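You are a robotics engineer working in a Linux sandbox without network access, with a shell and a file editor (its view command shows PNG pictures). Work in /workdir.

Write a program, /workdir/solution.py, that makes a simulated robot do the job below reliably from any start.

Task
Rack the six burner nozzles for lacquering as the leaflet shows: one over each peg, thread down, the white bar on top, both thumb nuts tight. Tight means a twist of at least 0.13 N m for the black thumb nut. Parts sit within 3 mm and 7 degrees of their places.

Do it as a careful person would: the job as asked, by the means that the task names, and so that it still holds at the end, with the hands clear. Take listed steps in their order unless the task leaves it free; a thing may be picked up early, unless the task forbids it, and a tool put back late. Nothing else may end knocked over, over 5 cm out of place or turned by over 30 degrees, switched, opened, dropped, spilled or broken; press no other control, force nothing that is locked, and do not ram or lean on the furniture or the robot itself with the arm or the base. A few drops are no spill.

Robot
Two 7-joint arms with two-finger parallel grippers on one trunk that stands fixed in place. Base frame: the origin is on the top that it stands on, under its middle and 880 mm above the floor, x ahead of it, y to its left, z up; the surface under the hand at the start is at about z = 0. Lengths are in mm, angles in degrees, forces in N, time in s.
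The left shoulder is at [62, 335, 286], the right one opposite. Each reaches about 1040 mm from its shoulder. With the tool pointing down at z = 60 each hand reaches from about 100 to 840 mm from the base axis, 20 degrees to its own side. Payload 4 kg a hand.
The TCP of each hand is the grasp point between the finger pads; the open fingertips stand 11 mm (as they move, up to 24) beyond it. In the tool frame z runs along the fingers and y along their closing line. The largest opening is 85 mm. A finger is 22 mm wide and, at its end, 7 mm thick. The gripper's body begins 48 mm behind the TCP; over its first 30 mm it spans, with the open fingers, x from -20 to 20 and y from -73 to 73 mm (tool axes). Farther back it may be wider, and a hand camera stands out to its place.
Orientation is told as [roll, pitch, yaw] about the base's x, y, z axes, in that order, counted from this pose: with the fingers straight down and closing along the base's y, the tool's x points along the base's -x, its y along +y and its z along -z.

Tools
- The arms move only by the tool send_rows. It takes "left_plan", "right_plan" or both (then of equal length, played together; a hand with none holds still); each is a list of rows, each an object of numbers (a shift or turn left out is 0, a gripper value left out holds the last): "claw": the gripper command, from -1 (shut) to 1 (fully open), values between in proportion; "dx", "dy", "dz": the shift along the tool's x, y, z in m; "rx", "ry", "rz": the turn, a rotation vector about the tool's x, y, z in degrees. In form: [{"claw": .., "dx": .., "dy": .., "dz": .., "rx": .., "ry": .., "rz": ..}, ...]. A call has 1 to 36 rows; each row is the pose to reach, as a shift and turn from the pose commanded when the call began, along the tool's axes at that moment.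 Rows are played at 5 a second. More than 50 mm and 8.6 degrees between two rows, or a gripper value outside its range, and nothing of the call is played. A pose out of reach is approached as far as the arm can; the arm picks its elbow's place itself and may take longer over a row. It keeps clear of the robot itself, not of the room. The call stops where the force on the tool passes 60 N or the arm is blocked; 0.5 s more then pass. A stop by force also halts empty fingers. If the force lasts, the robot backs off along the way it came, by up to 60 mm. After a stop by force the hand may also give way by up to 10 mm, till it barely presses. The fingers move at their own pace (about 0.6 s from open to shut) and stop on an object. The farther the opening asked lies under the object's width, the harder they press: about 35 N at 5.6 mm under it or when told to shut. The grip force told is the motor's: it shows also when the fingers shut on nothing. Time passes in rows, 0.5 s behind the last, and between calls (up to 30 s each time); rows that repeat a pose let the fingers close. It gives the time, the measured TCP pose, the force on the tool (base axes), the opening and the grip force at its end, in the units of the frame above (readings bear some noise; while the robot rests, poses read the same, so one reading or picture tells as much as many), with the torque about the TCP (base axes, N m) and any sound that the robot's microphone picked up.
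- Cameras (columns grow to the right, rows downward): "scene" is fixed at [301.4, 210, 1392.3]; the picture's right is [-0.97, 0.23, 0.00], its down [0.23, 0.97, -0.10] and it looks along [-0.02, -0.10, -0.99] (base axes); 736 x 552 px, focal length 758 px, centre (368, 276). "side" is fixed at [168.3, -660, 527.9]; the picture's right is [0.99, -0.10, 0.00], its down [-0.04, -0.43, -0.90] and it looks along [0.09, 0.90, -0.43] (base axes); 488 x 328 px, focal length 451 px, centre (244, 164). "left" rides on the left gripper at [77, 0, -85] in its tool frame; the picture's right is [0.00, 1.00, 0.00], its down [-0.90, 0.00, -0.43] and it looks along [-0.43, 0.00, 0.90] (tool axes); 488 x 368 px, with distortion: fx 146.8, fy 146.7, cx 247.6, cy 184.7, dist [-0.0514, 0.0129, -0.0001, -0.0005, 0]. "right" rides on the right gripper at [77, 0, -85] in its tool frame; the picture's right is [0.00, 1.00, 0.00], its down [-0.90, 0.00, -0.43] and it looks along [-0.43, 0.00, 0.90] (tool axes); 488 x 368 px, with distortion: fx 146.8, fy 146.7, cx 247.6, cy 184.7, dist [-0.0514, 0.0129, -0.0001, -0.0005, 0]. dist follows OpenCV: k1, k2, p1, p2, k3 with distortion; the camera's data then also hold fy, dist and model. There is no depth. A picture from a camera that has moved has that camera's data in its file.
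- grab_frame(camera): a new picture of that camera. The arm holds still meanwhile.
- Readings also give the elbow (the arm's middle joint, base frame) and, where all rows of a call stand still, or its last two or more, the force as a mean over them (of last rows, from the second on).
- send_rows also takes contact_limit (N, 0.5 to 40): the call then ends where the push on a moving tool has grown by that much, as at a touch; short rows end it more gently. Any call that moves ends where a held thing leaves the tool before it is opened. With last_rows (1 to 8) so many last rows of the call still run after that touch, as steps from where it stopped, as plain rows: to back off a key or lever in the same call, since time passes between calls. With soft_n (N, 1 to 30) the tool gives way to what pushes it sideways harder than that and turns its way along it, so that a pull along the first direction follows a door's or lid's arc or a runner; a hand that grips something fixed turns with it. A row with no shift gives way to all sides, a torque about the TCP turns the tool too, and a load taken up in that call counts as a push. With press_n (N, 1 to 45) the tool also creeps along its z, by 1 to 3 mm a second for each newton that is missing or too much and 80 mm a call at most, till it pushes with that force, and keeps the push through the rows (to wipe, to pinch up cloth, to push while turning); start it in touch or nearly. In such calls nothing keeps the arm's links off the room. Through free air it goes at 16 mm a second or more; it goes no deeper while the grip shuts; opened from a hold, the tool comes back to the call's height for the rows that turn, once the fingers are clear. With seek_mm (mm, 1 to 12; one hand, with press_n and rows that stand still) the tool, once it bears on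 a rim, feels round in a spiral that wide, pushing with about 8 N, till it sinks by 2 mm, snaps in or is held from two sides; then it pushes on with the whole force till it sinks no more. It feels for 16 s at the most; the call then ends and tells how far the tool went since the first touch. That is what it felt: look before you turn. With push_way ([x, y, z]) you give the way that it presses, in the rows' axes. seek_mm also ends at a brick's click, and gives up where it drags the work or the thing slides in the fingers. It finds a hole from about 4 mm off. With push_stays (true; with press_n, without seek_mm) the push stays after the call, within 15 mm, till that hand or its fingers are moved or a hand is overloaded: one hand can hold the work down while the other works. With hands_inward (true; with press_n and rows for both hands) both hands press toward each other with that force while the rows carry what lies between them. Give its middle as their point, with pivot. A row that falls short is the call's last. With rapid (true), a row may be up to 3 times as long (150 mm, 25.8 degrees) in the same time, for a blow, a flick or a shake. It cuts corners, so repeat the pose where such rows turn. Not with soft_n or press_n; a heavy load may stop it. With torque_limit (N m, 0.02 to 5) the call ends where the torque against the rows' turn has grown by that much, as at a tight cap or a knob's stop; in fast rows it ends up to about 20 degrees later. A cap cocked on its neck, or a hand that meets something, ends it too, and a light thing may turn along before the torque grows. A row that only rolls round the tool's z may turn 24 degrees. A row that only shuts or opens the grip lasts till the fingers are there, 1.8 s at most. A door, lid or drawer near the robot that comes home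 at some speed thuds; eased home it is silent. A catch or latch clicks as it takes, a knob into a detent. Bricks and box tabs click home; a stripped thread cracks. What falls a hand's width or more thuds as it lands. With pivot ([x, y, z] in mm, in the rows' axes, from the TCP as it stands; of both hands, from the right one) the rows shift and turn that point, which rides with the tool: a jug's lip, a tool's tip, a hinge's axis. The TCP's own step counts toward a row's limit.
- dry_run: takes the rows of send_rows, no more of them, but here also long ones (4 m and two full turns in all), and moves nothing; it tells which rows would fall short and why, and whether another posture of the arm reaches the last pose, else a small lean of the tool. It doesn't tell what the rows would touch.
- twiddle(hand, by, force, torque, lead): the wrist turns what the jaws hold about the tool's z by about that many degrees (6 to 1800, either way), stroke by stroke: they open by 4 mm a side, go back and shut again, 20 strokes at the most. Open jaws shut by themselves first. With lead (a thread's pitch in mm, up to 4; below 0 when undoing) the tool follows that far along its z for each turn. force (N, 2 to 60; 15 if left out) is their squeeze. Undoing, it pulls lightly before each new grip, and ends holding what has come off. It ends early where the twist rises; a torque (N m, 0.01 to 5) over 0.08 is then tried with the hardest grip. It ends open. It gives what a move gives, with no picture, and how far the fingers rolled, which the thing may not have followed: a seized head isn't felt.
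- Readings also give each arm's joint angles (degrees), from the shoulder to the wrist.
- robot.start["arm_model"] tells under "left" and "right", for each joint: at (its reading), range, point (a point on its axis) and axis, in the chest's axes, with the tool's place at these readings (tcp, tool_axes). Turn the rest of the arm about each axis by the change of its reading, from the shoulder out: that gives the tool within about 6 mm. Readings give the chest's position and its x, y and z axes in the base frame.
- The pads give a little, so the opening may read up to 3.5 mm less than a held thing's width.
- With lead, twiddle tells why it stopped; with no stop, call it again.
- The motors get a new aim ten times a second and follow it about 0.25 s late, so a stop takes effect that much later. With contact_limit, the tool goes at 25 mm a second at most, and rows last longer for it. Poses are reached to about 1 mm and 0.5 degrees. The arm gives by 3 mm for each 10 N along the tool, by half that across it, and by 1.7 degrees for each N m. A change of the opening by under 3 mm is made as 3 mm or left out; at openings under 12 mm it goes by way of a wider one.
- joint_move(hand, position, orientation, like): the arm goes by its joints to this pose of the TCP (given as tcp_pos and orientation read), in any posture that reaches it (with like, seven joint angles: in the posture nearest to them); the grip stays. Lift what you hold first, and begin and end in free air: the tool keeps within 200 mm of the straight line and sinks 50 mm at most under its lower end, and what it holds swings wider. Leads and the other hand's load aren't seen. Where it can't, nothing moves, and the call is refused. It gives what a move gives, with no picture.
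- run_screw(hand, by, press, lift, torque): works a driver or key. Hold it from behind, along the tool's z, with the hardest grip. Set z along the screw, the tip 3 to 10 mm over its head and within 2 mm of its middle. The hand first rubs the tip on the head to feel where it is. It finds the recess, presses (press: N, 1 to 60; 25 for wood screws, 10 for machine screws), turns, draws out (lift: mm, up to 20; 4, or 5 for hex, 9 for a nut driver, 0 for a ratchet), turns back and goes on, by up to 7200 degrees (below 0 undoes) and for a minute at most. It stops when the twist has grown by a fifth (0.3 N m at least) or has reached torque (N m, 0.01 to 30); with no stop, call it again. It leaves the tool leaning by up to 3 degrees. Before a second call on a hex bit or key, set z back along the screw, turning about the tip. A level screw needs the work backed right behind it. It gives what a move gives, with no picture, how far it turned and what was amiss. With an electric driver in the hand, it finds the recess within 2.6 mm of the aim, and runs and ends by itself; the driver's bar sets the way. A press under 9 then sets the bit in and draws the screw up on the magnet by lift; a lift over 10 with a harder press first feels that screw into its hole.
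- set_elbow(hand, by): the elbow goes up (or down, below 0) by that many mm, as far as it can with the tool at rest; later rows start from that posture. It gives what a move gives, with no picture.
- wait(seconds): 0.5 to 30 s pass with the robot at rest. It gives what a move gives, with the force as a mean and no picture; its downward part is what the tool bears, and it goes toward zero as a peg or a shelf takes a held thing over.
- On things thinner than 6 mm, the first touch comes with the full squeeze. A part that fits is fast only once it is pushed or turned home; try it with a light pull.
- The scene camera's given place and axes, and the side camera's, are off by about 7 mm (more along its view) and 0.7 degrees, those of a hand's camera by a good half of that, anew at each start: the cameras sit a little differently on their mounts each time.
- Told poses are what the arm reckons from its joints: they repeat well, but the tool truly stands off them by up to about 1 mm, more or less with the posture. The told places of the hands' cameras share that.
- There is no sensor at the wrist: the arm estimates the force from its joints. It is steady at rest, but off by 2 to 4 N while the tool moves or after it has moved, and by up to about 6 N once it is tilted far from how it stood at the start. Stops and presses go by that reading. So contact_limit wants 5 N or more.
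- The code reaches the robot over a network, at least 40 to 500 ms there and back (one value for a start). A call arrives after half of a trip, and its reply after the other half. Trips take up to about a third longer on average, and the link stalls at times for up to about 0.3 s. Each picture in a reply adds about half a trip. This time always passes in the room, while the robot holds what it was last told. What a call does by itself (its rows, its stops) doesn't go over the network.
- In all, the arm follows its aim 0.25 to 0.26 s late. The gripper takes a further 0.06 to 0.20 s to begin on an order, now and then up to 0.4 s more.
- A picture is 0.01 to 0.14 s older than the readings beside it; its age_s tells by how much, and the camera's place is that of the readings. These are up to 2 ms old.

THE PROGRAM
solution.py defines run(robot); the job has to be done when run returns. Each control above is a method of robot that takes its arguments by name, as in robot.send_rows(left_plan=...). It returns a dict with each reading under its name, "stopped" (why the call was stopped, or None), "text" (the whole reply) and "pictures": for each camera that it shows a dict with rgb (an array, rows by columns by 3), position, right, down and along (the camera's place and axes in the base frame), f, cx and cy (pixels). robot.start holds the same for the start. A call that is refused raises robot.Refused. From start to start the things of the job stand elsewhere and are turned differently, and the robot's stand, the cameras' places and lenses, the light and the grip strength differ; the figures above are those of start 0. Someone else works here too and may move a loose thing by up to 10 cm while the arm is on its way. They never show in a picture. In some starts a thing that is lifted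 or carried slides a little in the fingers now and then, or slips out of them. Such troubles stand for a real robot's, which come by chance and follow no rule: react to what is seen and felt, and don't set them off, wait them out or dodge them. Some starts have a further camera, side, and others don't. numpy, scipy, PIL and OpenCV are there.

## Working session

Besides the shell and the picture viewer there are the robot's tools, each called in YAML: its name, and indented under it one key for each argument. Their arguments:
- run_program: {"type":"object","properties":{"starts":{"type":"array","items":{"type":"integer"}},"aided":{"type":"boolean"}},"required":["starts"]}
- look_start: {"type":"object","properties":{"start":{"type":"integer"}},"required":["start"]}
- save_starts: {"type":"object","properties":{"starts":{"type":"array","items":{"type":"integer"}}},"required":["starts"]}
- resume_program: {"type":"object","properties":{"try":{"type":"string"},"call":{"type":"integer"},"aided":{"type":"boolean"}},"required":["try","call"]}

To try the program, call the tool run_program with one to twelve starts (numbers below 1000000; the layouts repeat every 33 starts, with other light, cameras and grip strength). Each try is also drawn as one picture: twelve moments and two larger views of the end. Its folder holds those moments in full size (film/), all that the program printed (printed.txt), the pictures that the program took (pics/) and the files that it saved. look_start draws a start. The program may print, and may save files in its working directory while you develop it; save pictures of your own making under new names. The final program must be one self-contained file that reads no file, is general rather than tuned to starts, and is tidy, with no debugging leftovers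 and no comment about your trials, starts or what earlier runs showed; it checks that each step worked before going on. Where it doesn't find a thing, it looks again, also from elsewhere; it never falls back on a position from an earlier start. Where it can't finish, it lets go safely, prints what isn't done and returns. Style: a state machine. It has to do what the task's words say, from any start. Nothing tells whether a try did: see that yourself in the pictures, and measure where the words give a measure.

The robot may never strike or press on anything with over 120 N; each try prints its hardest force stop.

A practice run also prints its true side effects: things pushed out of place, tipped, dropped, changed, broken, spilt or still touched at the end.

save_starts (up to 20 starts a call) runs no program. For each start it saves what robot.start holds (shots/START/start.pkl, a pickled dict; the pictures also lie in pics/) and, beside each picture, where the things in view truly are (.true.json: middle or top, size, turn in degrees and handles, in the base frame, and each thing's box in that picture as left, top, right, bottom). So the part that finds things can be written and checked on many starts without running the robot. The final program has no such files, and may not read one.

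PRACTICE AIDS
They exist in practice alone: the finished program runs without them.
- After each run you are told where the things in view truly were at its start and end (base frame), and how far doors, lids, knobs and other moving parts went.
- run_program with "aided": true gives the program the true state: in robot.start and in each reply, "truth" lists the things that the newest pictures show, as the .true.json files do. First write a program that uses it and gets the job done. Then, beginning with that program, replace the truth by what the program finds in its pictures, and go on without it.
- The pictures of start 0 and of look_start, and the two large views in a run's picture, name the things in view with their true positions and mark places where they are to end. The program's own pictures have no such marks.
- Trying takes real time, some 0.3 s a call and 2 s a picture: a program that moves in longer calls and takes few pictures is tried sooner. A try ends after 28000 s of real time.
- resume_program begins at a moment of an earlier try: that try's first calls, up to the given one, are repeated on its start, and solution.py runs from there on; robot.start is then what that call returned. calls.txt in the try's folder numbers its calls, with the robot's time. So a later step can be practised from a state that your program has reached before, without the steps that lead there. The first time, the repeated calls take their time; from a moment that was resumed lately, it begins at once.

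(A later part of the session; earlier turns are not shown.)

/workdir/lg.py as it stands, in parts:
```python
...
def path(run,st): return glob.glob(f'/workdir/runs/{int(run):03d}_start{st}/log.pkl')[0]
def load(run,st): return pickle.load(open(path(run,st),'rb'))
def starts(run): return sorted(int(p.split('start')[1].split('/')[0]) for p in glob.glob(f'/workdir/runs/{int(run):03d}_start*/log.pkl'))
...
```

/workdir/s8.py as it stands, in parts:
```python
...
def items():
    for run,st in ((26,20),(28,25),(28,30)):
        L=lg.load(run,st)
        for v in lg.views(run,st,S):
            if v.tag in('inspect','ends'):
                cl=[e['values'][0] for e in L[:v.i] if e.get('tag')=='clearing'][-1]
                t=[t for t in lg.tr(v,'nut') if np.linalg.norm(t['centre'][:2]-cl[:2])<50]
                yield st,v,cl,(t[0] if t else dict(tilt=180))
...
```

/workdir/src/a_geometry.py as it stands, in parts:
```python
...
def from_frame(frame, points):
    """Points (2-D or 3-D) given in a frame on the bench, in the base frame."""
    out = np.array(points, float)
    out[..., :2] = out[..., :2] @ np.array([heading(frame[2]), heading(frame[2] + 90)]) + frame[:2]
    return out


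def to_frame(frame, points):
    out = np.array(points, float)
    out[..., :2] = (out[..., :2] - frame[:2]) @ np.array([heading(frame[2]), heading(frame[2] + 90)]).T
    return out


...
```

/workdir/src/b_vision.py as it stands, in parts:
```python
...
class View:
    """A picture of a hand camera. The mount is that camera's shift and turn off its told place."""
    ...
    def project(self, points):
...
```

run_program:
  starts: [100,101,102,103,104,105,106,107,108,109,110,111]

```text
start 100: the program ran to its end; ended at 879 s after 362 calls; force stops 0; side effects: none; picture: runs/043_start100/film.png
truly, at the start (base frame, mm): steel lacquering rack middle [225.0, 141.0, 33.0], turned -77.0 degrees; burner nozzle middle [468.0, 48.0, 17.0], turned 103.0 degrees; burner nozzle middle [376.0, 104.0, 17.0], turned -87.0 degrees; burner nozzle middle [330.0, 15.0, 17.0], turned -78.0 degrees; burner nozzle middle [456.0, 84.0, 17.0], turned 130.0 degrees; burner nozzle middle [310.0, 82.0, 17.0], turned -143.0 degrees; burner nozzle middle [222.0, 8.0, 17.0], turned -157.0 degrees; white keeper bar middle [387.0, 173.0, 23.0], turned 17.0 degrees; black thumb nut middle [329.0, 211.0, 17.0], turned 107.0 degrees; black thumb nut middle [415.0, 237.0, 17.0], turned 107.0 degrees; cleaner lid middle [362.0, 418.0, 223.0], turned -80.0 degrees; ultrasonic cleaner plug middle [648.0, 511.0, 170.0], turned -80.0 degrees; ultrasonic cleaner middle [362.0, 418.0, 105.0], turned -80.0 degrees; ultrasonic cleaner cord middle [563.0, 498.0, 30.0]; air chamber middle [433.0, -10.0, 21.0], turned 12.0 degrees; air chamber middle [420.0, 31.0, 21.0], turned -152.0 degrees
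truly, at the end (base frame, mm): steel lacquering rack middle [224.0, 141.0, 33.0], turned -77.0 degrees; burner nozzle middle [212.0, 194.0, 28.0], turned 103.0 degrees; burner nozzle middle [226.0, 130.0, 28.0], turned -87.0 degrees; burner nozzle middle [222.0, 151.0, 28.0], turned -78.0 degrees; burner nozzle middle [217.0, 172.0, 28.0], turned 115.0 degrees; burner nozzle middle [236.0, 86.0, 28.0], turned -143.0 degrees; burner nozzle middle [231.0, 108.0, 28.0], turned -158.0 degrees; white keeper bar middle [224.0, 140.0, 48.0], turned -77.0 degrees; black thumb nut middle [242.0, 65.0, 60.0], turned 42.0 degrees; black thumb nut middle [207.0, 217.0, 60.0], turned -12.0 degrees; threaded pipe nipple middle [277.0, -10.0, 6.0], turned -62.0 degrees; threaded pipe nipple middle [287.0, -22.0, 6.0], turned -70.0 degrees; threaded pipe nipple middle [239.0, -34.0, 6.0], turned -66.0 degrees; threaded pipe nipple middle [294.0, -33.0, 6.0], turned -70.0 degrees; threaded pipe nipple middle [246.0, -45.0, 6.0], turned -67.0 degrees; threaded pipe nipple middle [254.0, -55.0, 6.0], turned -66.0 degrees
truly, parts that move: cleaner timer turns from 0 (shut) to 270 (open) degrees: 0 at the start, 0 to 0 on the way, 0 at the end
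Done.

start 101: the program ran to its end; ended at 1362 s after 961 calls; force stops 0; side effects: none; picture: runs/043_start101/film.png
truly, at the start (base frame, mm): steel lacquering rack middle [231.0, 144.0, 33.0], turned -92.0 degrees; burner nozzle middle [438.0, 41.0, 17.0], turned -37.0 degrees; burner nozzle middle [168.0, 28.0, 17.0], turned -177.0 degrees; burner nozzle middle [171.0, 103.0, 17.0], turned -65.0 degrees; burner nozzle middle [300.0, 83.0, 17.0], turned 157.0 degrees; burner nozzle middle [446.0, -17.0, 17.0], turned -83.0 degrees; burner nozzle middle [319.0, -60.0, 17.0], turned -93.0 degrees; white keeper bar middle [376.0, 156.0, 23.0], turned -8.0 degrees; black thumb nut middle [339.0, 214.0, 17.0], turned 82.0 degrees; black thumb nut middle [428.0, 202.0, 17.0], turned 82.0 degrees; cleaner lid middle [415.0, 403.0, 223.0], turned -92.0 degrees; lid middle [402.0, 608.0, 164.0], turned -92.0 degrees; air chamber middle [390.0, 12.0, 21.0], turned -164.0 degrees; air chamber middle [394.0, -30.0, 21.0], turned 0.0 degrees; air chamber middle [391.0, 50.0, 21.0], turned -84.0 degrees; air chamber middle [395.0, -67.0, 21.0], turned -37.0 degrees
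truly, at the end (base frame, mm): steel lacquering rack middle [231.0, 143.0, 33.0], turned -93.0 degrees; burner nozzle middle [231.0, 153.0, 28.0], turned -38.0 degrees; burner nozzle middle [232.0, 175.0, 28.0], turned -144.0 degrees; burner nozzle middle [228.0, 88.0, 28.0], turned -66.0 degrees; burner nozzle middle [229.0, 109.0, 28.0], turned 154.0 degrees; burner nozzle middle [234.0, 197.0, 28.0], turned 126.0 degrees; burner nozzle middle [230.0, 131.0, 28.0], turned -92.0 degrees; white keeper bar middle [230.0, 142.0, 48.0], turned -93.0 degrees; black thumb nut middle [235.0, 220.0, 60.0], turned -17.0 degrees; black thumb nut middle [227.0, 65.0, 60.0], turned -1.0 degrees; threaded pipe nipple middle [241.0, 3.0, 6.0], turned -75.0 degrees; threaded pipe nipple middle [249.0, -11.0, 6.0], turned -82.0 degrees; threaded pipe nipple middle [199.0, -13.0, 6.0], turned -79.0 degrees; threaded pipe nipple middle [252.0, -23.0, 6.0], turned -83.0 degrees; threaded pipe nipple middle [204.0, -25.0, 6.0], turned -79.0 degrees; threaded pipe nipple middle [254.0, -36.0, 6.0], turned -83.0 degrees
truly, parts that move: cleaner timer turns from 0 (shut) to 270 (open) degrees: 0 at the start, 0 to 0 on the way, 0 at the end
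place_nozzle: the held thing left the tool
pick_nozzle: the held thing left the tool
fetch_stray: the held thing left the tool
drag_stray: the fingers couldn't take a fallen nozzle
pick_nut: a nut is no longer where it was seen
Done.

start 102: the program ran to its end; ended at 1098 s after 527 calls; force stops 0; side effects: none; picture: runs/043_start102/film.png
truly, at the start (base frame, mm): steel lacquering rack middle [235.0, 73.0, 33.0], turned -87.0 degrees; burner nozzle middle [359.0, 22.0, 17.0], turned 90.0 degrees; burner nozzle middle [502.0, -92.0, 17.0], turned -165.0 degrees; burner nozzle middle [175.0, 63.0, 17.0], turned 62.0 degrees; burner nozzle middle [319.0, -75.0, 17.0], turned 177.0 degrees; burner nozzle middle [400.0, 43.0, 17.0], turned -23.0 degrees; burner nozzle middle [301.0, 18.0, 17.0], turned -146.0 degrees; white keeper bar middle [381.0, 102.0, 23.0], turned 4.0 degrees; black thumb nut middle [332.0, 152.0, 17.0], turned 94.0 degrees; black thumb nut middle [422.0, 159.0, 17.0], turned 94.0 degrees; cleaner lid middle [398.0, 345.0, 223.0], turned -87.0 degrees; ultrasonic cleaner middle [398.0, 345.0, 105.0], turned -87.0 degrees; cleaner timer middle [304.0, 269.0, 61.0], turned to 0.0 degrees (shut 0.0, open 270.0); nozzle rack parts board middle [379.0, 127.0, 10.0], turned 4.0 degrees; air chamber middle [410.0, -88.0, 21.0], turned 5.0 degrees; air chamber middle [403.0, -46.0, 21.0], turned -159.0 degrees
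truly, at the end (base frame, mm): steel lacquering rack middle [235.0, 72.0, 33.0], turned -88.0 degrees; burner nozzle middle [235.0, 60.0, 28.0], turned 92.0 degrees; burner nozzle middle [233.0, 126.0, 28.0], turned 47.0 degrees; burner nozzle middle [237.0, 17.0, 28.0], turned 62.0 degrees; burner nozzle middle [234.0, 105.0, 28.0], turned 177.0 degrees; burner nozzle middle [234.0, 83.0, 28.0], turned -38.0 degrees; burner nozzle middle [236.0, 39.0, 28.0], turned -147.0 degrees; white keeper bar middle [234.0, 71.0, 48.0], turned -88.0 degrees; black thumb nut middle [238.0, -6.0, 60.0], turned 76.0 degrees; black thumb nut middle [232.0, 150.0, 60.0], turned -13.0 degrees; threaded pipe nipple middle [256.0, -67.0, 6.0], turned -70.0 degrees; threaded pipe nipple middle [265.0, -80.0, 6.0], turned -78.0 degrees; threaded pipe nipple middle [215.0, -86.0, 6.0], turned -74.0 degrees; threaded pipe nipple middle [269.0, -92.0, 6.0], turned -78.0 degrees; threaded pipe nipple middle [220.0, -97.0, 6.0], turned -74.0 degrees; threaded pipe nipple middle [272.0, -105.0, 6.0], turned -78.0 degrees
truly, parts that move: cleaner timer turns from 0 (shut) to 270 (open) degrees: 0 at the start, 0 to 0 on the way, 0 at the end
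pick_nozzle: the held thing left the tool
Done.

start 103: the program ran to its end; ended at 907 s after 378 calls; force stops 0; side effects: none; picture: runs/043_start103/film.png
truly, at the start (base frame, mm): steel lacquering rack middle [246.0, 36.0, 33.0], turned -89.0 degrees; burner nozzle middle [373.0, -18.0, 17.0], turned 22.0 degrees; burner nozzle middle [457.0, -38.0, 17.0], turned 152.0 degrees; burner nozzle middle [450.0, -73.0, 17.0], turned -87.0 degrees; burner nozzle middle [324.0, -129.0, 17.0], turned -96.0 degrees; burner nozzle middle [330.0, -168.0, 17.0], turned -100.0 degrees; burner nozzle middle [444.0, -120.0, 17.0], turned -105.0 degrees; white keeper bar middle [406.0, 37.0, 23.0], turned -10.0 degrees; black thumb nut middle [370.0, 96.0, 17.0], turned 80.0 degrees; black thumb nut middle [459.0, 81.0, 17.0], turned 80.0 degrees; cleaner lid middle [477.0, 279.0, 223.0], turned -100.0 degrees; 19 mm spanner middle [633.0, -390.0, 399.0], turned 158.0 degrees; cleaner timer middle [369.0, 224.0, 61.0], turned to 0.0 degrees (shut 0.0, open 270.0); ultrasonic cleaner middle [477.0, 279.0, 105.0], turned -100.0 degrees; 17 mm spanner middle [671.0, -165.0, 408.0], turned 157.0 degrees; nozzle rack leaflet middle [599.0, -125.0, 115.0], turned -102.0 degrees
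truly, at the end (base frame, mm): steel lacquering rack middle [245.0, 35.0, 33.0], turned -89.0 degrees; burner nozzle middle [247.0, -20.0, 28.0], turned 22.0 degrees; burner nozzle middle [245.0, 46.0, 28.0], turned 152.0 degrees; burner nozzle middle [245.0, 67.0, 28.0], turned -87.0 degrees; burner nozzle middle [246.0, 2.0, 28.0], turned -156.0 degrees; burner nozzle middle [246.0, 23.0, 28.0], turned -100.0 degrees; burner nozzle middle [245.0, 89.0, 28.0], turned -110.0 degrees; white keeper bar middle [245.0, 34.0, 48.0], turned -89.0 degrees; black thumb nut middle [247.0, -43.0, 60.0], turned 75.0 degrees; black thumb nut middle [244.0, 113.0, 60.0], turned -22.0 degrees; threaded pipe nipple middle [250.0, -94.0, 6.0], turned -82.0 degrees; threaded pipe nipple middle [257.0, -109.0, 6.0], turned -90.0 degrees; threaded pipe nipple middle [207.0, -104.0, 6.0], turned -86.0 degrees; threaded pipe nipple middle [258.0, -122.0, 6.0], turned -90.0 degrees; threaded pipe nipple middle [210.0, -117.0, 6.0], turned -87.0 degrees; threaded pipe nipple middle [258.0, -135.0, 6.0], turned -90.0 degrees
truly, parts that move: cleaner timer turns from 0 (shut) to 270 (open) degrees: 0 at the start, 0 to 0 on the way, 0 at the end
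Done.

start 104: the program ran to its end; ended at 849 s after 361 calls; force stops 0; side effects: none; picture: runs/043_start104/film.png
truly, at the start (base frame, mm): steel lacquering rack middle [219.0, 168.0, 33.0], turned -88.0 degrees; burner nozzle middle [159.0, 139.0, 17.0], turned -123.0 degrees; burner nozzle middle [159.0, 86.0, 17.0], turned -147.0 degrees; burner nozzle middle [401.0, 133.0, 17.0], turned -93.0 degrees; burner nozzle middle [295.0, 57.0, 17.0], turned 14.0 degrees; burner nozzle middle [302.0, 107.0, 17.0], turned 31.0 degrees; burner nozzle middle [158.0, 177.0, 17.0], turned -104.0 degrees; white keeper bar middle [370.0, 202.0, 23.0], turned 2.0 degrees; black thumb nut middle [324.0, 254.0, 17.0], turned 92.0 degrees; black thumb nut middle [414.0, 256.0, 17.0], turned 92.0 degrees; cleaner lid middle [386.0, 437.0, 223.0], turned -88.0 degrees; lid middle [361.0, 642.0, 164.0], turned -88.0 degrees; air chamber middle [392.0, 4.0, 21.0], turned 4.0 degrees; air chamber middle [386.0, 46.0, 21.0], turned -160.0 degrees; bottle of cleaning concentrate middle [361.0, 642.0, 84.0], turned -88.0 degrees; air chamber middle [395.0, -32.0, 21.0], turned -33.0 degrees
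truly, at the end (base frame, mm): steel lacquering rack middle [219.0, 165.0, 33.0], turned -88.0 degrees; burner nozzle middle [220.0, 132.0, 28.0], turned -123.0 degrees; burner nozzle middle [219.0, 155.0, 28.0], turned -148.0 degrees; burner nozzle middle [217.0, 220.0, 28.0], turned -93.0 degrees; burner nozzle middle [218.0, 198.0, 28.0], turned 14.0 degrees; burner nozzle middle [219.0, 176.0, 28.0], turned 30.0 degrees; burner nozzle middle [221.0, 111.0, 28.0], turned -105.0 degrees; white keeper bar middle [218.0, 165.0, 48.0], turned -88.0 degrees; black thumb nut middle [221.0, 88.0, 60.0], turned 42.0 degrees; black thumb nut middle [217.0, 243.0, 60.0], turned -11.0 degrees; threaded pipe nipple middle [237.0, 27.0, 6.0], turned -71.0 degrees; threaded pipe nipple middle [246.0, 14.0, 6.0], turned -79.0 degrees; threaded pipe nipple middle [197.0, 9.0, 6.0], turned -75.0 degrees; threaded pipe nipple middle [251.0, 2.0, 6.0], turned -79.0 degrees; threaded pipe nipple middle [202.0, -2.0, 6.0], turned -75.0 degrees; threaded pipe nipple middle [253.0, -11.0, 6.0], turned -79.0 degrees
truly, parts that move: cleaner timer turns from 0 (shut) to 270 (open) degrees: 0 at the start, 0 to 0 on the way, 0 at the end
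Done.

start 105: the program ran to its end; ended at 1176 s after 759 calls; force stops 0; side effects: none; picture: runs/043_start105/film.png
truly, at the start (base frame, mm): steel lacquering rack middle [206.0, 79.0, 33.0], turned -90.0 degrees; burner nozzle middle [110.0, 59.0, 17.0], turned 12.0 degrees; burner nozzle middle [277.0, 45.0, 17.0], turned -35.0 degrees; burner nozzle middle [430.0, -164.0, 17.0], turned 17.0 degrees; burner nozzle middle [447.0, -80.0, 17.0], turned -179.0 degrees; burner nozzle middle [338.0, 37.0, 17.0], turned 74.0 degrees; burner nozzle middle [284.0, -40.0, 17.0], turned 0.0 degrees; white keeper bar middle [362.0, 102.0, 23.0], turned -1.0 degrees; black thumb nut middle [318.0, 156.0, 17.0], turned 89.0 degrees; black thumb nut middle [408.0, 155.0, 17.0], turned 89.0 degrees; cleaner lid middle [388.0, 337.0, 223.0], turned -91.0 degrees; ultrasonic cleaner middle [388.0, 337.0, 105.0], turned -91.0 degrees; 17 mm spanner middle [649.0, -71.0, 408.0], turned 166.0 degrees; ultrasonic cleaner plug middle [686.0, 374.0, 170.0], turned -91.0 degrees; cleaner timer middle [290.0, 266.0, 61.0], turned to 0.0 degrees (shut 0.0, open 270.0); 19 mm spanner middle [647.0, -299.0, 399.0], turned 167.0 degrees
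truly, at the end (base frame, mm): steel lacquering rack middle [205.0, 78.0, 33.0], turned -91.0 degrees; burner nozzle middle [204.0, 23.0, 28.0], turned 1.0 degrees; burner nozzle middle [205.0, 111.0, 28.0], turned -135.0 degrees; burner nozzle middle [205.0, 89.0, 28.0], turned 17.0 degrees; burner nozzle middle [205.0, 67.0, 28.0], turned 120.0 degrees; burner nozzle middle [205.0, 132.0, 28.0], turned -132.0 degrees; burner nozzle middle [204.0, 45.0, 28.0], turned -1.0 degrees; white keeper bar middle [204.0, 78.0, 48.0], turned -91.0 degrees; black thumb nut middle [204.0, 0.0, 60.0], turned 75.0 degrees; black thumb nut middle [206.0, 156.0, 60.0], turned -9.0 degrees; threaded pipe nipple middle [223.0, -67.0, 6.0], turned -73.0 degrees; threaded pipe nipple middle [231.0, -80.0, 6.0], turned -81.0 degrees; threaded pipe nipple middle [181.0, -83.0, 6.0], turned -77.0 degrees; threaded pipe nipple middle [235.0, -93.0, 6.0], turned -81.0 degrees; threaded pipe nipple middle [186.0, -95.0, 6.0], turned -78.0 degrees; threaded pipe nipple middle [192.0, -107.0, 6.0], turned -77.0 degrees
truly, parts that move: cleaner timer turns from 0 (shut) to 270 (open) degrees: 0 at the start, 0 to 0 on the way, 0 at the end
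place_nozzle: the held thing left the tool
pick_nozzle: the held thing left the tool
place_nozzle: the held thing left the tool
Done.

start 106: the program ran to its end; ended at 892 s after 363 calls; force stops 0; side effects: none; picture: runs/043_start106/film.png
truly, at the start (base frame, mm): steel lacquering rack middle [230.0, 122.0, 33.0], turned -75.0 degrees; burner nozzle middle [471.0, 138.0, 17.0], turned 105.0 degrees; burner nozzle middle [411.0, 132.0, 17.0], turned -102.0 degrees; burner nozzle middle [349.0, 116.0, 17.0], turned -56.0 degrees; burner nozzle middle [498.0, 17.0, 17.0], turned -173.0 degrees; burner nozzle middle [459.0, 74.0, 17.0], turned 87.0 degrees; burner nozzle middle [489.0, -81.0, 17.0], turned 130.0 degrees; white keeper bar middle [381.0, 188.0, 23.0], turned 7.0 degrees; black thumb nut middle [330.0, 236.0, 17.0], turned 97.0 degrees; black thumb nut middle [420.0, 247.0, 17.0], turned 97.0 degrees; cleaner lid middle [375.0, 425.0, 223.0], turned -83.0 degrees; air chamber middle [433.0, -85.0, 21.0], turned -116.0 degrees; domed cap middle [395.0, -112.0, 26.0], turned -83.0 degrees; domed cap middle [399.0, -143.0, 25.0], turned -83.0 degrees; air chamber middle [429.0, -42.0, 21.0], turned -28.0 degrees; domed cap middle [402.0, -178.0, 25.0], turned -83.0 degrees
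truly, at the end (base frame, mm): steel lacquering rack middle [230.0, 121.0, 33.0], turned -75.0 degrees; burner nozzle middle [227.0, 132.0, 28.0], turned 105.0 degrees; burner nozzle middle [238.0, 89.0, 28.0], turned -102.0 degrees; burner nozzle middle [244.0, 69.0, 28.0], turned -57.0 degrees; burner nozzle middle [222.0, 153.0, 28.0], turned 111.0 degrees; burner nozzle middle [233.0, 111.0, 28.0], turned 86.0 degrees; burner nozzle middle [216.0, 174.0, 28.0], turned 128.0 degrees; white keeper bar middle [229.0, 122.0, 48.0], turned -75.0 degrees; black thumb nut middle [250.0, 46.0, 60.0], turned 39.0 degrees; black thumb nut middle [210.0, 197.0, 60.0], turned -8.0 degrees; threaded pipe nipple middle [266.0, 2.0, 6.0], turned -66.0 degrees; threaded pipe nipple middle [276.0, -10.0, 6.0], turned -73.0 degrees; threaded pipe nipple middle [227.0, -20.0, 6.0], turned -70.0 degrees; threaded pipe nipple middle [281.0, -22.0, 6.0], turned -74.0 degrees; threaded pipe nipple middle [233.0, -31.0, 6.0], turned -70.0 degrees; threaded pipe nipple middle [285.0, -34.0, 6.0], turned -74.0 degrees
truly, parts that move: cleaner timer turns from 0 (shut) to 270 (open) degrees: 0 at the start, 0 to 0 on the way, 0 at the end
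Done.

start 107: the program ran to its end; ended at 996 s after 368 calls; force stops 0; side effects: none; picture: runs/043_start107/film.png
truly, at the start (base frame, mm): steel lacquering rack middle [214.0, 203.0, 33.0], turned -85.0 degrees; burner nozzle middle [183.0, 64.0, 17.0], turned -178.0 degrees; burner nozzle middle [159.0, 156.0, 17.0], turned -101.0 degrees; burner nozzle middle [352.0, -3.0, 17.0], turned -22.0 degrees; burner nozzle middle [339.0, 152.0, 17.0], turned -5.0 degrees; burner nozzle middle [223.0, 85.0, 17.0], turned -111.0 degrees; burner nozzle middle [428.0, 141.0, 17.0], turned 179.0 degrees; white keeper bar middle [361.0, 230.0, 23.0], turned 7.0 degrees; black thumb nut middle [310.0, 277.0, 17.0], turned 97.0 degrees; black thumb nut middle [399.0, 288.0, 17.0], turned 97.0 degrees; cleaner lid middle [355.0, 466.0, 223.0], turned -83.0 degrees; ultrasonic cleaner plug middle [646.0, 542.0, 170.0], turned -83.0 degrees; ultrasonic cleaner middle [355.0, 466.0, 105.0], turned -83.0 degrees; lid middle [310.0, 667.0, 164.0], turned -83.0 degrees; ultrasonic cleaner cord middle [560.0, 534.0, 30.0]; air chamber middle [401.0, 35.0, 21.0], turned 9.0 degrees
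truly, at the end (base frame, mm): steel lacquering rack middle [214.0, 202.0, 33.0], turned -85.0 degrees; burner nozzle middle [213.0, 213.0, 28.0], turned -177.0 degrees; burner nozzle middle [219.0, 147.0, 28.0], turned -101.0 degrees; burner nozzle middle [209.0, 257.0, 28.0], turned -21.0 degrees; burner nozzle middle [215.0, 191.0, 28.0], turned -5.0 degrees; burner nozzle middle [217.0, 168.0, 28.0], turned -111.0 degrees; burner nozzle middle [211.0, 235.0, 28.0], turned 180.0 degrees; white keeper bar middle [213.0, 201.0, 48.0], turned -85.0 degrees; black thumb nut middle [207.0, 279.0, 60.0], turned -16.0 degrees; black thumb nut middle [221.0, 124.0, 60.0], turned 36.0 degrees; threaded pipe nipple middle [245.0, 44.0, 6.0], turned -66.0 degrees; threaded pipe nipple middle [255.0, 32.0, 6.0], turned -73.0 degrees; threaded pipe nipple middle [206.0, 22.0, 6.0], turned -70.0 degrees; threaded pipe nipple middle [261.0, 20.0, 6.0], turned -74.0 degrees; threaded pipe nipple middle [213.0, 11.0, 6.0], turned -70.0 degrees; domed cap middle [354.0, 89.0, 15.0], turned -164.0 degrees
truly, parts that move: cleaner timer turns from 0 (shut) to 270 (open) degrees: 0 at the start, 0 to 0 on the way, 0 at the end
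Done.

start 108: the program ran to its end; ended at 1152 s after 414 calls; force stops 0; side effects: none; picture: runs/043_start108/film.png
truly, at the start (base frame, mm): steel lacquering rack middle [194.0, 261.0, 33.0], turned -84.0 degrees; burner nozzle middle [428.0, 107.0, 17.0], turned 174.0 degrees; burner nozzle middle [426.0, 226.0, 17.0], turned -117.0 degrees; burner nozzle middle [303.0, 242.0, 17.0], turned 81.0 degrees; burner nozzle middle [144.0, 177.0, 17.0], turned -97.0 degrees; burner nozzle middle [451.0, 149.0, 17.0], turned -42.0 degrees; burner nozzle middle [467.0, 42.0, 17.0], turned -13.0 degrees; white keeper bar middle [336.0, 315.0, 23.0], turned 7.0 degrees; black thumb nut middle [285.0, 362.0, 17.0], turned 97.0 degrees; black thumb nut middle [375.0, 373.0, 17.0], turned 97.0 degrees; ultrasonic cleaner plug middle [623.0, 625.0, 170.0], turned -83.0 degrees; cleaner lid middle [332.0, 551.0, 223.0], turned -83.0 degrees; domed cap middle [348.0, 14.0, 26.0], turned -83.0 degrees; ultrasonic cleaner cord middle [538.0, 618.0, 30.0]; domed cap middle [351.0, -16.0, 25.0], turned -83.0 degrees; ultrasonic cleaner middle [332.0, 551.0, 105.0], turned -83.0 degrees
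truly, at the end (base frame, mm): steel lacquering rack middle [196.0, 261.0, 33.0], turned -85.0 degrees; burner nozzle middle [193.0, 294.0, 28.0], turned 173.0 degrees; burner nozzle middle [197.0, 250.0, 28.0], turned -118.0 degrees; burner nozzle middle [198.0, 229.0, 28.0], turned 79.0 degrees; burner nozzle middle [200.0, 206.0, 28.0], turned -98.0 degrees; burner nozzle middle [195.0, 272.0, 28.0], turned 17.0 degrees; burner nozzle middle [191.0, 316.0, 28.0], turned 63.0 degrees; white keeper bar middle [195.0, 261.0, 48.0], turned -85.0 degrees; black thumb nut middle [203.0, 184.0, 60.0], turned 42.0 degrees; black thumb nut middle [189.0, 339.0, 60.0], turned -7.0 degrees; threaded pipe nipple middle [219.0, 130.0, 6.0], turned -66.0 degrees; threaded pipe nipple middle [229.0, 117.0, 6.0], turned -74.0 degrees; threaded pipe nipple middle [180.0, 108.0, 6.0], turned -70.0 degrees; threaded pipe nipple middle [234.0, 106.0, 6.0], turned -74.0 degrees; threaded pipe nipple middle [186.0, 97.0, 6.0], turned -70.0 degrees; threaded pipe nipple middle [238.0, 93.0, 6.0], turned -74.0 degrees
truly, parts that move: cleaner timer turns from 0 (shut) to 270 (open) degrees: 0 at the start, 0 to 0 on the way, 0 at the end
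Done.

start 109: the program ran to its end; ended at 914 s after 376 calls; force stops 0; side effects: none; picture: runs/043_start109/film.png
truly, at the start (base frame, mm): steel lacquering rack middle [266.0, 86.0, 33.0], turned -95.0 degrees; burner nozzle middle [329.0, -61.0, 17.0], turned 67.0 degrees; burner nozzle middle [390.0, 29.0, 17.0], turned 11.0 degrees; burner nozzle middle [203.0, 72.0, 17.0], turned -58.0 degrees; burner nozzle middle [479.0, 9.0, 17.0], turned -87.0 degrees; burner nozzle middle [213.0, -24.0, 17.0], turned 5.0 degrees; burner nozzle middle [347.0, -122.0, 17.0], turned -115.0 degrees; white keeper bar middle [420.0, 103.0, 23.0], turned -5.0 degrees; black thumb nut middle [380.0, 160.0, 17.0], turned 85.0 degrees; black thumb nut middle [469.0, 152.0, 17.0], turned 85.0 degrees; cleaner lid middle [463.0, 335.0, 223.0], turned -95.0 degrees; air chamber middle [419.0, -96.0, 21.0], turned -3.0 degrees; air chamber middle [418.0, -53.0, 21.0], turned -167.0 degrees; air chamber middle [418.0, -132.0, 21.0], turned -40.0 degrees; air chamber middle [420.0, -15.0, 21.0], turned -87.0 degrees; nozzle rack leaflet middle [615.0, -64.0, 115.0], turned -92.0 degrees
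truly, at the end (base frame, mm): steel lacquering rack middle [266.0, 85.0, 33.0], turned -95.0 degrees; burner nozzle middle [267.0, 96.0, 28.0], turned 66.0 degrees; burner nozzle middle [265.0, 73.0, 28.0], turned 11.0 degrees; burner nozzle middle [261.0, 30.0, 28.0], turned -58.0 degrees; burner nozzle middle [271.0, 140.0, 28.0], turned -88.0 degrees; burner nozzle middle [264.0, 52.0, 28.0], turned 5.0 degrees; burner nozzle middle [269.0, 118.0, 28.0], turned -116.0 degrees; white keeper bar middle [265.0, 85.0, 48.0], turned -95.0 degrees; black thumb nut middle [273.0, 163.0, 60.0], turned -14.0 degrees; black thumb nut middle [259.0, 7.0, 60.0], turned 73.0 degrees; threaded pipe nipple middle [268.0, -55.0, 6.0], turned -77.0 degrees; threaded pipe nipple middle [276.0, -69.0, 6.0], turned -85.0 degrees; threaded pipe nipple middle [226.0, -68.0, 6.0], turned -81.0 degrees; threaded pipe nipple middle [279.0, -82.0, 6.0], turned -85.0 degrees; threaded pipe nipple middle [230.0, -81.0, 6.0], turned -82.0 degrees; threaded pipe nipple middle [235.0, -93.0, 6.0], turned -82.0 degrees
truly, parts that move: cleaner timer turns from 0 (shut) to 270 (open) degrees: 0 at the start, 0 to 0 on the way, 0 at the end
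Done.

start 110: the program ran to its end; ended at 1163 s after 707 calls; force stops 0; side effects: none; picture: runs/043_start110/film.png
truly, at the start (base frame, mm): steel lacquering rack middle [227.0, 139.0, 33.0], turned -76.0 degrees; burner nozzle middle [403.0, 90.0, 17.0], turned -80.0 degrees; burner nozzle middle [470.0, -7.0, 17.0], turned -63.0 degrees; burner nozzle middle [302.0, 98.0, 17.0], turned 135.0 degrees; burner nozzle middle [344.0, 102.0, 17.0], turned 128.0 degrees; burner nozzle middle [367.0, -75.0, 17.0], turned -23.0 degrees; burner nozzle middle [457.0, 54.0, 17.0], turned -127.0 degrees; white keeper bar middle [381.0, 166.0, 23.0], turned 6.0 degrees; black thumb nut middle [331.0, 214.0, 17.0], turned 96.0 degrees; black thumb nut middle [421.0, 223.0, 17.0], turned 96.0 degrees; cleaner lid middle [381.0, 402.0, 223.0], turned -84.0 degrees; ultrasonic cleaner middle [381.0, 402.0, 105.0], turned -84.0 degrees; lid middle [341.0, 604.0, 164.0], turned -84.0 degrees; air chamber middle [408.0, 11.0, 21.0], turned -156.0 degrees; air chamber middle [417.0, -30.0, 21.0], turned 8.0 degrees; air chamber middle [403.0, 49.0, 21.0], turned -76.0 degrees
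truly, at the end (base frame, mm): steel lacquering rack middle [227.0, 138.0, 33.0], turned -76.0 degrees; burner nozzle middle [229.0, 127.0, 28.0], turned -80.0 degrees; burner nozzle middle [214.0, 191.0, 28.0], turned -63.0 degrees; burner nozzle middle [240.0, 85.0, 28.0], turned 180.0 degrees; burner nozzle middle [235.0, 106.0, 28.0], turned 113.0 degrees; burner nozzle middle [219.0, 170.0, 28.0], turned -24.0 degrees; burner nozzle middle [224.0, 148.0, 28.0], turned -125.0 degrees; white keeper bar middle [226.0, 137.0, 48.0], turned -76.0 degrees; black thumb nut middle [208.0, 214.0, 60.0], turned 71.0 degrees; black thumb nut middle [245.0, 62.0, 60.0], turned 68.0 degrees; threaded pipe nipple middle [261.0, -18.0, 6.0], turned -67.0 degrees; threaded pipe nipple middle [271.0, -30.0, 6.0], turned -75.0 degrees; threaded pipe nipple middle [222.0, -38.0, 6.0], turned -71.0 degrees; threaded pipe nipple middle [276.0, -42.0, 6.0], turned -75.0 degrees; domed cap middle [371.0, 25.0, 15.0], turned -165.0 degrees; threaded pipe nipple middle [228.0, -50.0, 6.0], turned -71.0 degrees
truly, parts that move: cleaner timer turns from 0 (shut) to 270 (open) degrees: 0 at the start, 0 to 0 on the way, 0 at the end
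pick_nut: a nut is no longer where it was seen
place_nut: the held thing left the tool
Done.

start 111: the program ran to its end; ended at 827 s after 376 calls; force stops 0; side effects: none; picture: runs/043_start111/film.png
truly, at the start (base frame, mm): steel lacquering rack middle [204.0, 83.0, 33.0], turned -100.0 degrees; burner nozzle middle [268.0, 17.0, 17.0], turned 55.0 degrees; burner nozzle middle [429.0, -183.0, 17.0], turned 117.0 degrees; burner nozzle middle [279.0, -43.0, 17.0], turned 7.0 degrees; burner nozzle middle [400.0, 24.0, 17.0], turned 174.0 degrees; burner nozzle middle [434.0, -107.0, 17.0], turned -90.0 degrees; burner nozzle middle [309.0, -151.0, 17.0], turned -102.0 degrees; white keeper bar middle [369.0, 84.0, 23.0], turned -4.0 degrees; black thumb nut middle [328.0, 140.0, 17.0], turned 86.0 degrees; black thumb nut middle [418.0, 134.0, 17.0], turned 86.0 degrees; cleaner lid middle [407.0, 317.0, 223.0], turned -94.0 degrees; nozzle rack leaflet middle [571.0, -90.0, 115.0], turned -97.0 degrees; 17 mm spanner middle [647.0, -104.0, 408.0], turned 163.0 degrees; 19 mm spanner middle [632.0, -332.0, 399.0], turned 164.0 degrees; air chamber middle [369.0, -194.0, 21.0], turned -127.0 degrees; air chamber middle [373.0, -151.0, 21.0], turned -39.0 degrees
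truly, at the end (base frame, mm): steel lacquering rack middle [204.0, 82.0, 33.0], turned -100.0 degrees; burner nozzle middle [194.0, 28.0, 28.0], turned 55.0 degrees; burner nozzle middle [214.0, 135.0, 28.0], turned 117.0 degrees; burner nozzle middle [198.0, 50.0, 28.0], turned 7.0 degrees; burner nozzle middle [202.0, 71.0, 28.0], turned 173.0 degrees; burner nozzle middle [210.0, 114.0, 28.0], turned -91.0 degrees; burner nozzle middle [206.0, 92.0, 28.0], turned -102.0 degrees; white keeper bar middle [203.0, 81.0, 48.0], turned -100.0 degrees; black thumb nut middle [218.0, 158.0, 60.0], turned -30.0 degrees; black thumb nut middle [190.0, 5.0, 60.0], turned 68.0 degrees; threaded pipe nipple middle [221.0, -77.0, 6.0], turned -76.0 degrees; threaded pipe nipple middle [178.0, -92.0, 6.0], turned -80.0 degrees; threaded pipe nipple middle [229.0, -91.0, 6.0], turned -84.0 degrees; threaded pipe nipple middle [183.0, -104.0, 6.0], turned -81.0 degrees; threaded pipe nipple middle [232.0, -104.0, 6.0], turned -84.0 degrees; threaded pipe nipple middle [188.0, -116.0, 6.0], turned -81.0 degrees
truly, parts that move: cleaner timer turns from 0 (shut) to 270 (open) degrees: 0 at the start, 0 to 0 on the way, 0 at the end
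Done.
```

```bash
cd /workdir && cp solution.py solution_043.py && cp -r src src_v8; ls runs/043_start101 runs/043_start101/film; ls runs/043_start101/pics | tail -5; ls runs/043_start101/pics | wc -l; tail -30 runs/043_start101/calls.txt | cut -c1-200
```

```text
runs/043_start101:
calls.txt
film
film.png
pics
printed.txt
solution.py

runs/043_start101/film:
00_0s.png
01_47s.png
02_80s.png
03_131s.png
04_211s.png
05_304s.png
06_464s.png
07_604s.png
08_753s.png
09_943s.png
10_1108s.png
11_1362s.png
961_right.png
977_right.json
977_right.png
992_right.json
992_right.png
266
932 1272.8 s send_rows
933 1274.8 s send_rows
934 1275.8 s send_rows
935 1276.8 s send_rows
936 1287.5 s twiddle
937 1288.8 s send_rows
938 1299.9 s twiddle
939 1301.2 s send_rows
940 1312.4 s twiddle
941 1313.6 s send_rows
942 1314.8 s send_rows
943 1314.8 s dry_run
944 1317.8 s send_rows
945 1317.9 s grab_frame
946 1318.0 s dry_run
947 1320.6 s send_rows
948 1322.5 s send_rows
949 1323.7 s send_rows
950 1324.7 s send_rows
951 1335.6 s twiddle
952 1336.8 s send_rows
953 1342.6 s twiddle
954 1343.8 s send_rows
955 1355.7 s twiddle
956 1356.7 s send_rows
957 1357.6 s send_rows
958 1357.7 s dry_run
959 1360.3 s send_rows
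960 1360.4 s grab_frame
961 1361.9 s send_rows
```

View /workdir/runs/043_start101/film.png

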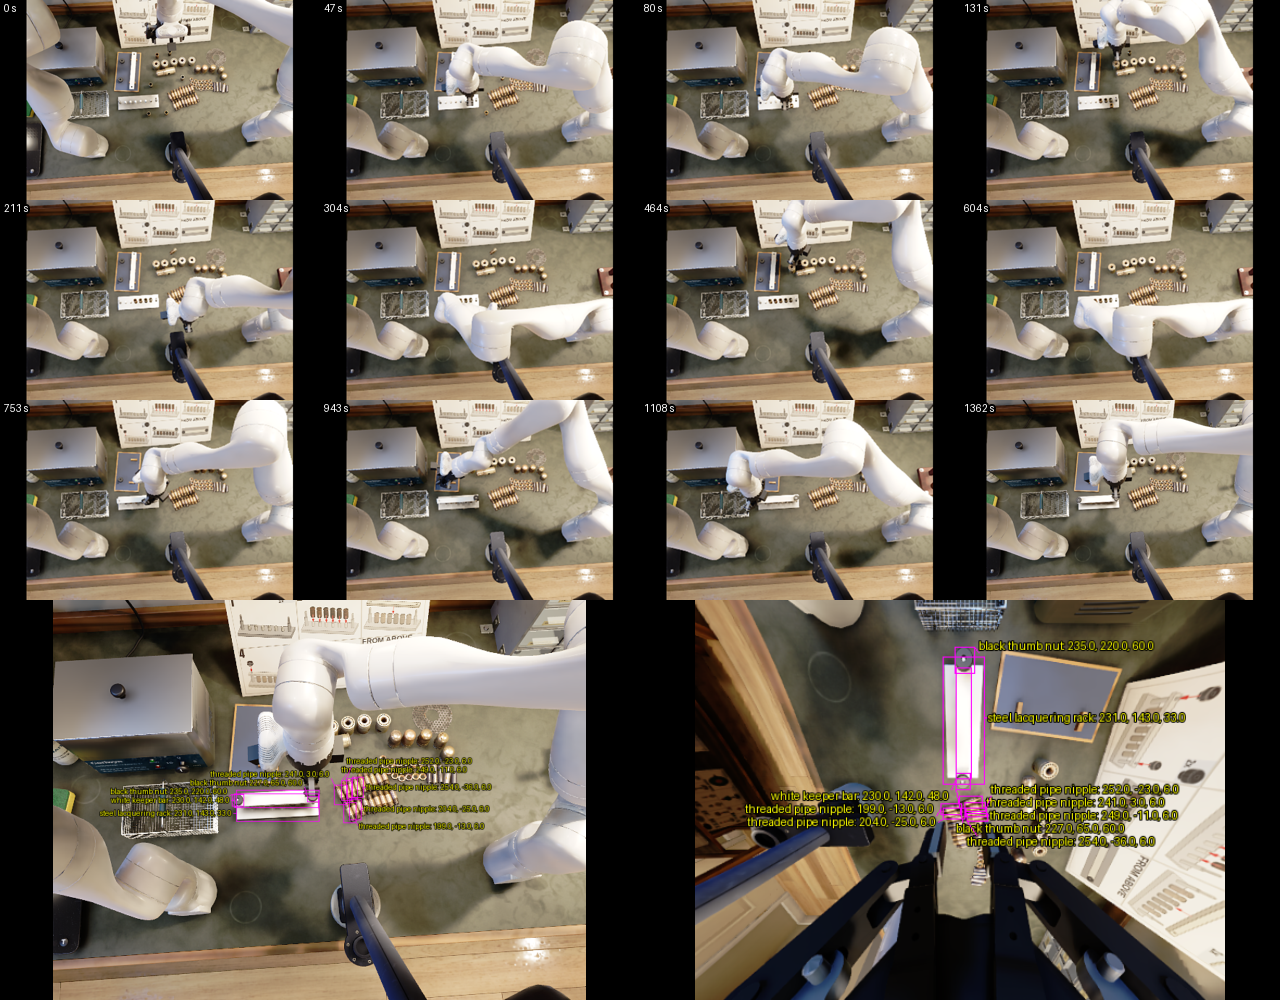

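```bash
cd /workdir && cat runs/043_start101/pics/992_right.json | head -c 600; echo; cat > q7.py <<'E'
import sys,glob,json,cv2,numpy as np,solution_043 as S
# q7.py RUN start:x,y,yaw ...  side views of the finished rack
rows=[]
for a in sys.argv[2:]:
    st,f=a.split(':'); rack=np.array(list(map(float,f.split(','))))
    F=sorted(glob.glob(f'runs/{int(sys.argv[1]):03d}_start{st}/pics/*_right.json'),key=lambda p:int(p.split('/')[-1].split('_')[0]))
    F=[p for p in F if 'true' not in p][-24:]
    xs,zs=np.meshgrid(np.arange(-95,95,.27),np.arange(74,4,-.27)); c=[]
    for p in F:
        d=json.load(open(p)); d=d.get('camera',d) if isinstance(d.get('camera'),dict) else d
        im=cv2.imread(p[:-4]+'png'); d['rgb']=im; d.setdefault('f',d.get('fx'))
        v=S.View(d,None,np.zeros(6)); l=S.to_frame(rack,v.position)
        P=S.from_frame(rack,np.dstack([xs,np.full_like(xs,6*np.sign(l[1])),zs])); uv=v.project(P)
        ok=((uv[...,0]>0)&(uv[...,0]<487)&(uv[...,1]>0)&((uv[...,1]<196)|(abs(uv[...,0]-244)>70)&(uv[...,1]<250))).mean()
        c.append((ok**3*np.linalg.norm(uv[110,350]-uv[237,350]),p,im,uv.astype(np.float32)))
    c.sort(key=lambda e:-e[0]); row=[]
    for s,p,im,uv in c[:2]:
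        o=cv2.remap(im,uv[...,0],uv[...,1],cv2.INTER_CUBIC); o=np.uint8(255*(o/255.)**.7); cv2.putText(o,st+' '+p.split('/')[-1][:4],(200,18),0,.6,(0,255,255),2); row.append(o)
    rows.append(np.hstack(row))
cv2.imwrite('v/q.png',np.vstack(rows))
E
python q7.py 43 100:224,141,-77 101:231,143,-93 102:235,72,-88 105:205,78,-91 110:227,138,-76
```

```text
{"position": [232.2, 143.1, 208.8], "right": [0.9992, -0.0394, 0.0031], "down": [-0.037, -0.9024, 0.4292], "along": [-0.0141, -0.4289, -0.9032], "f": 146.8, "cx": 247.6, "cy": 184.7, "fy": 146.7, "dist": [-0.0514, 0.0129, -0.0001, -0.0005, 0], "model": "radial", "age_s": 0.115}
```

View /workdir/v/q.png

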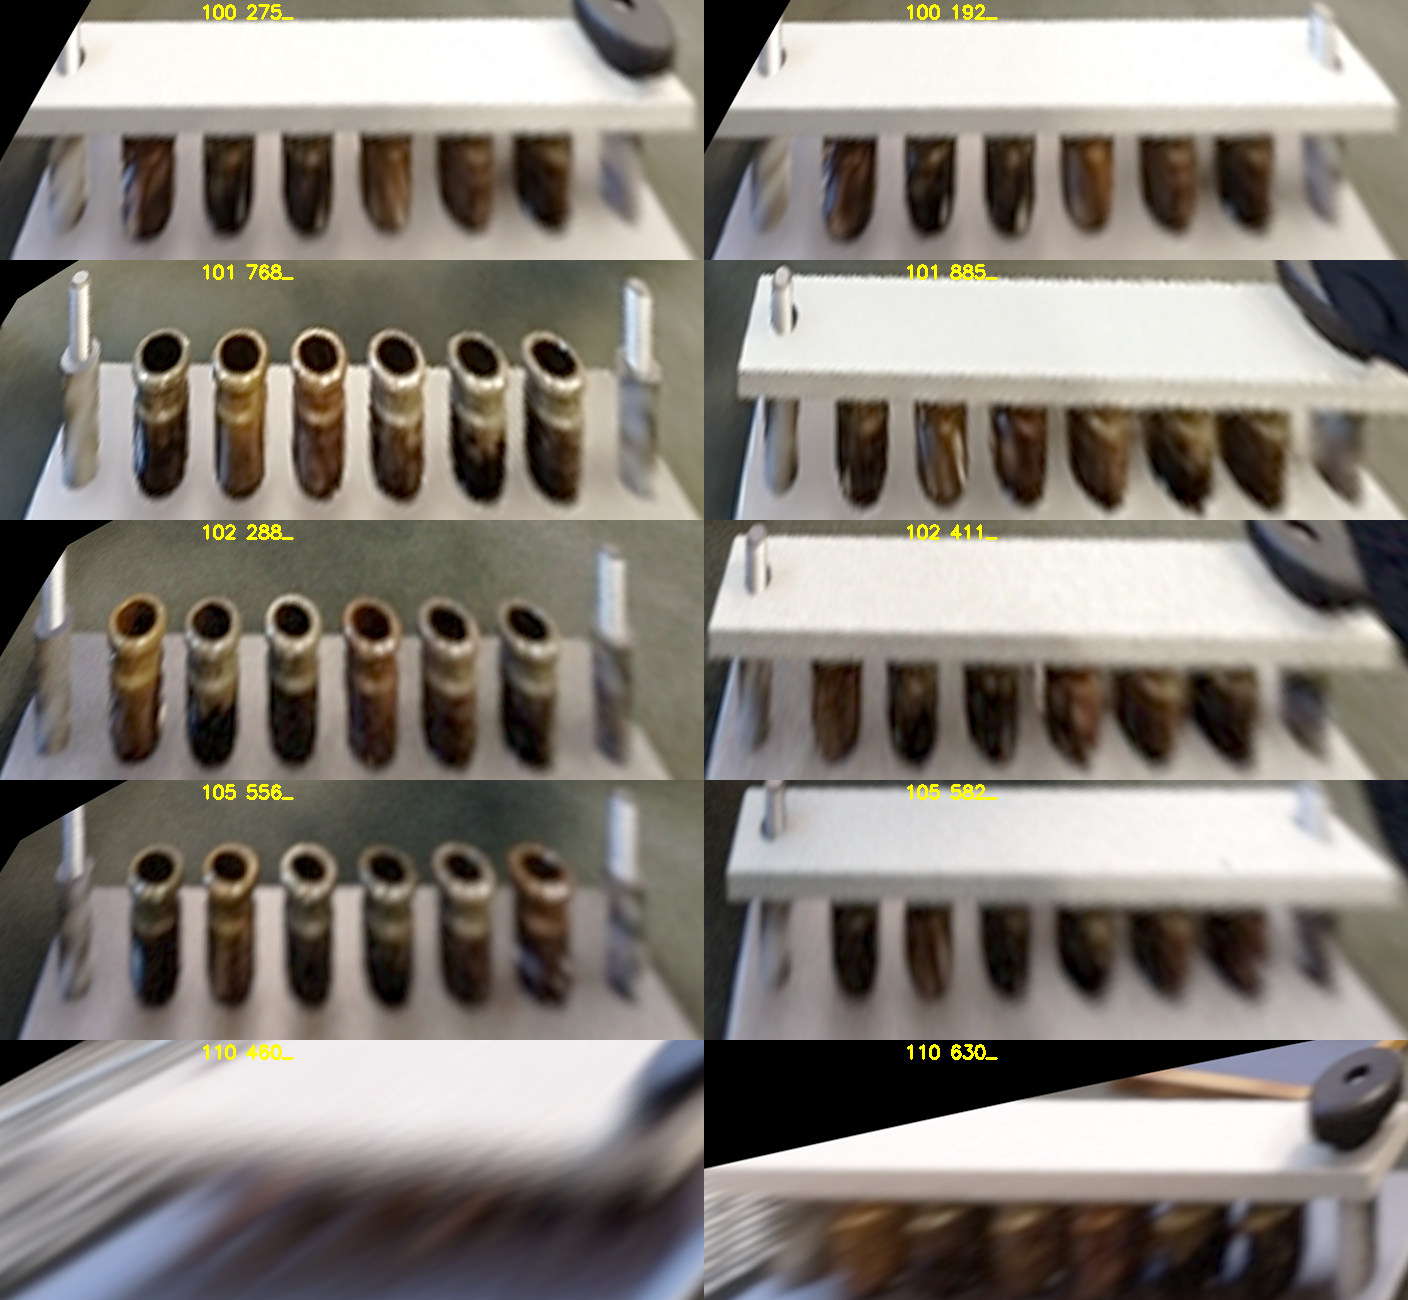

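```bash
cd /workdir && cat > q8.py <<'E'
import sys,glob,cv2,numpy as np
ims=[]
for d in sorted(glob.glob(f'runs/{int(sys.argv[1]):03d}_start*')):
    F=sorted(glob.glob(d+'/pics/*_right.png'),key=lambda p:int(p.split('/')[-1].split('_')[0]))
    im=cv2.imread(F[-1])[:230,150:400].copy(); im=cv2.resize(im,None,fx=1.4,fy=1.4); cv2.putText(im,d.split('start')[1],(5,20),0,.6,(0,255,255),2); ims.append(im)
while len(ims)%4: ims.append(ims[0]*0)
cv2.imwrite('v/q.png',np.vstack([np.hstack(ims[i:i+4]) for i in range(0,len(ims),4)]))
E
python q8.py 43; python - <<'E'
import sys; sys.path.insert(0,'/workdir')
import lg,collections
c=collections.Counter()
for run in (36,39):
    for st in lg.starts(run):
        for e in lg.load(run,st):
            if e['call']=='twiddle' and e['stopped']: c[(e['kw']['torque'],e['stopped'][:150])]+=1
for k,v in sorted(c.items()): print(v,k)
E
```

```text
1 (0.18, 'it turns too hard, or the strokes slip, at about 0.17 N m')
90 (0.18, 'the twist at the wrist rose to the torque asked for')
77 (0.27, 'the twist at the wrist rose to the torque asked for')
```

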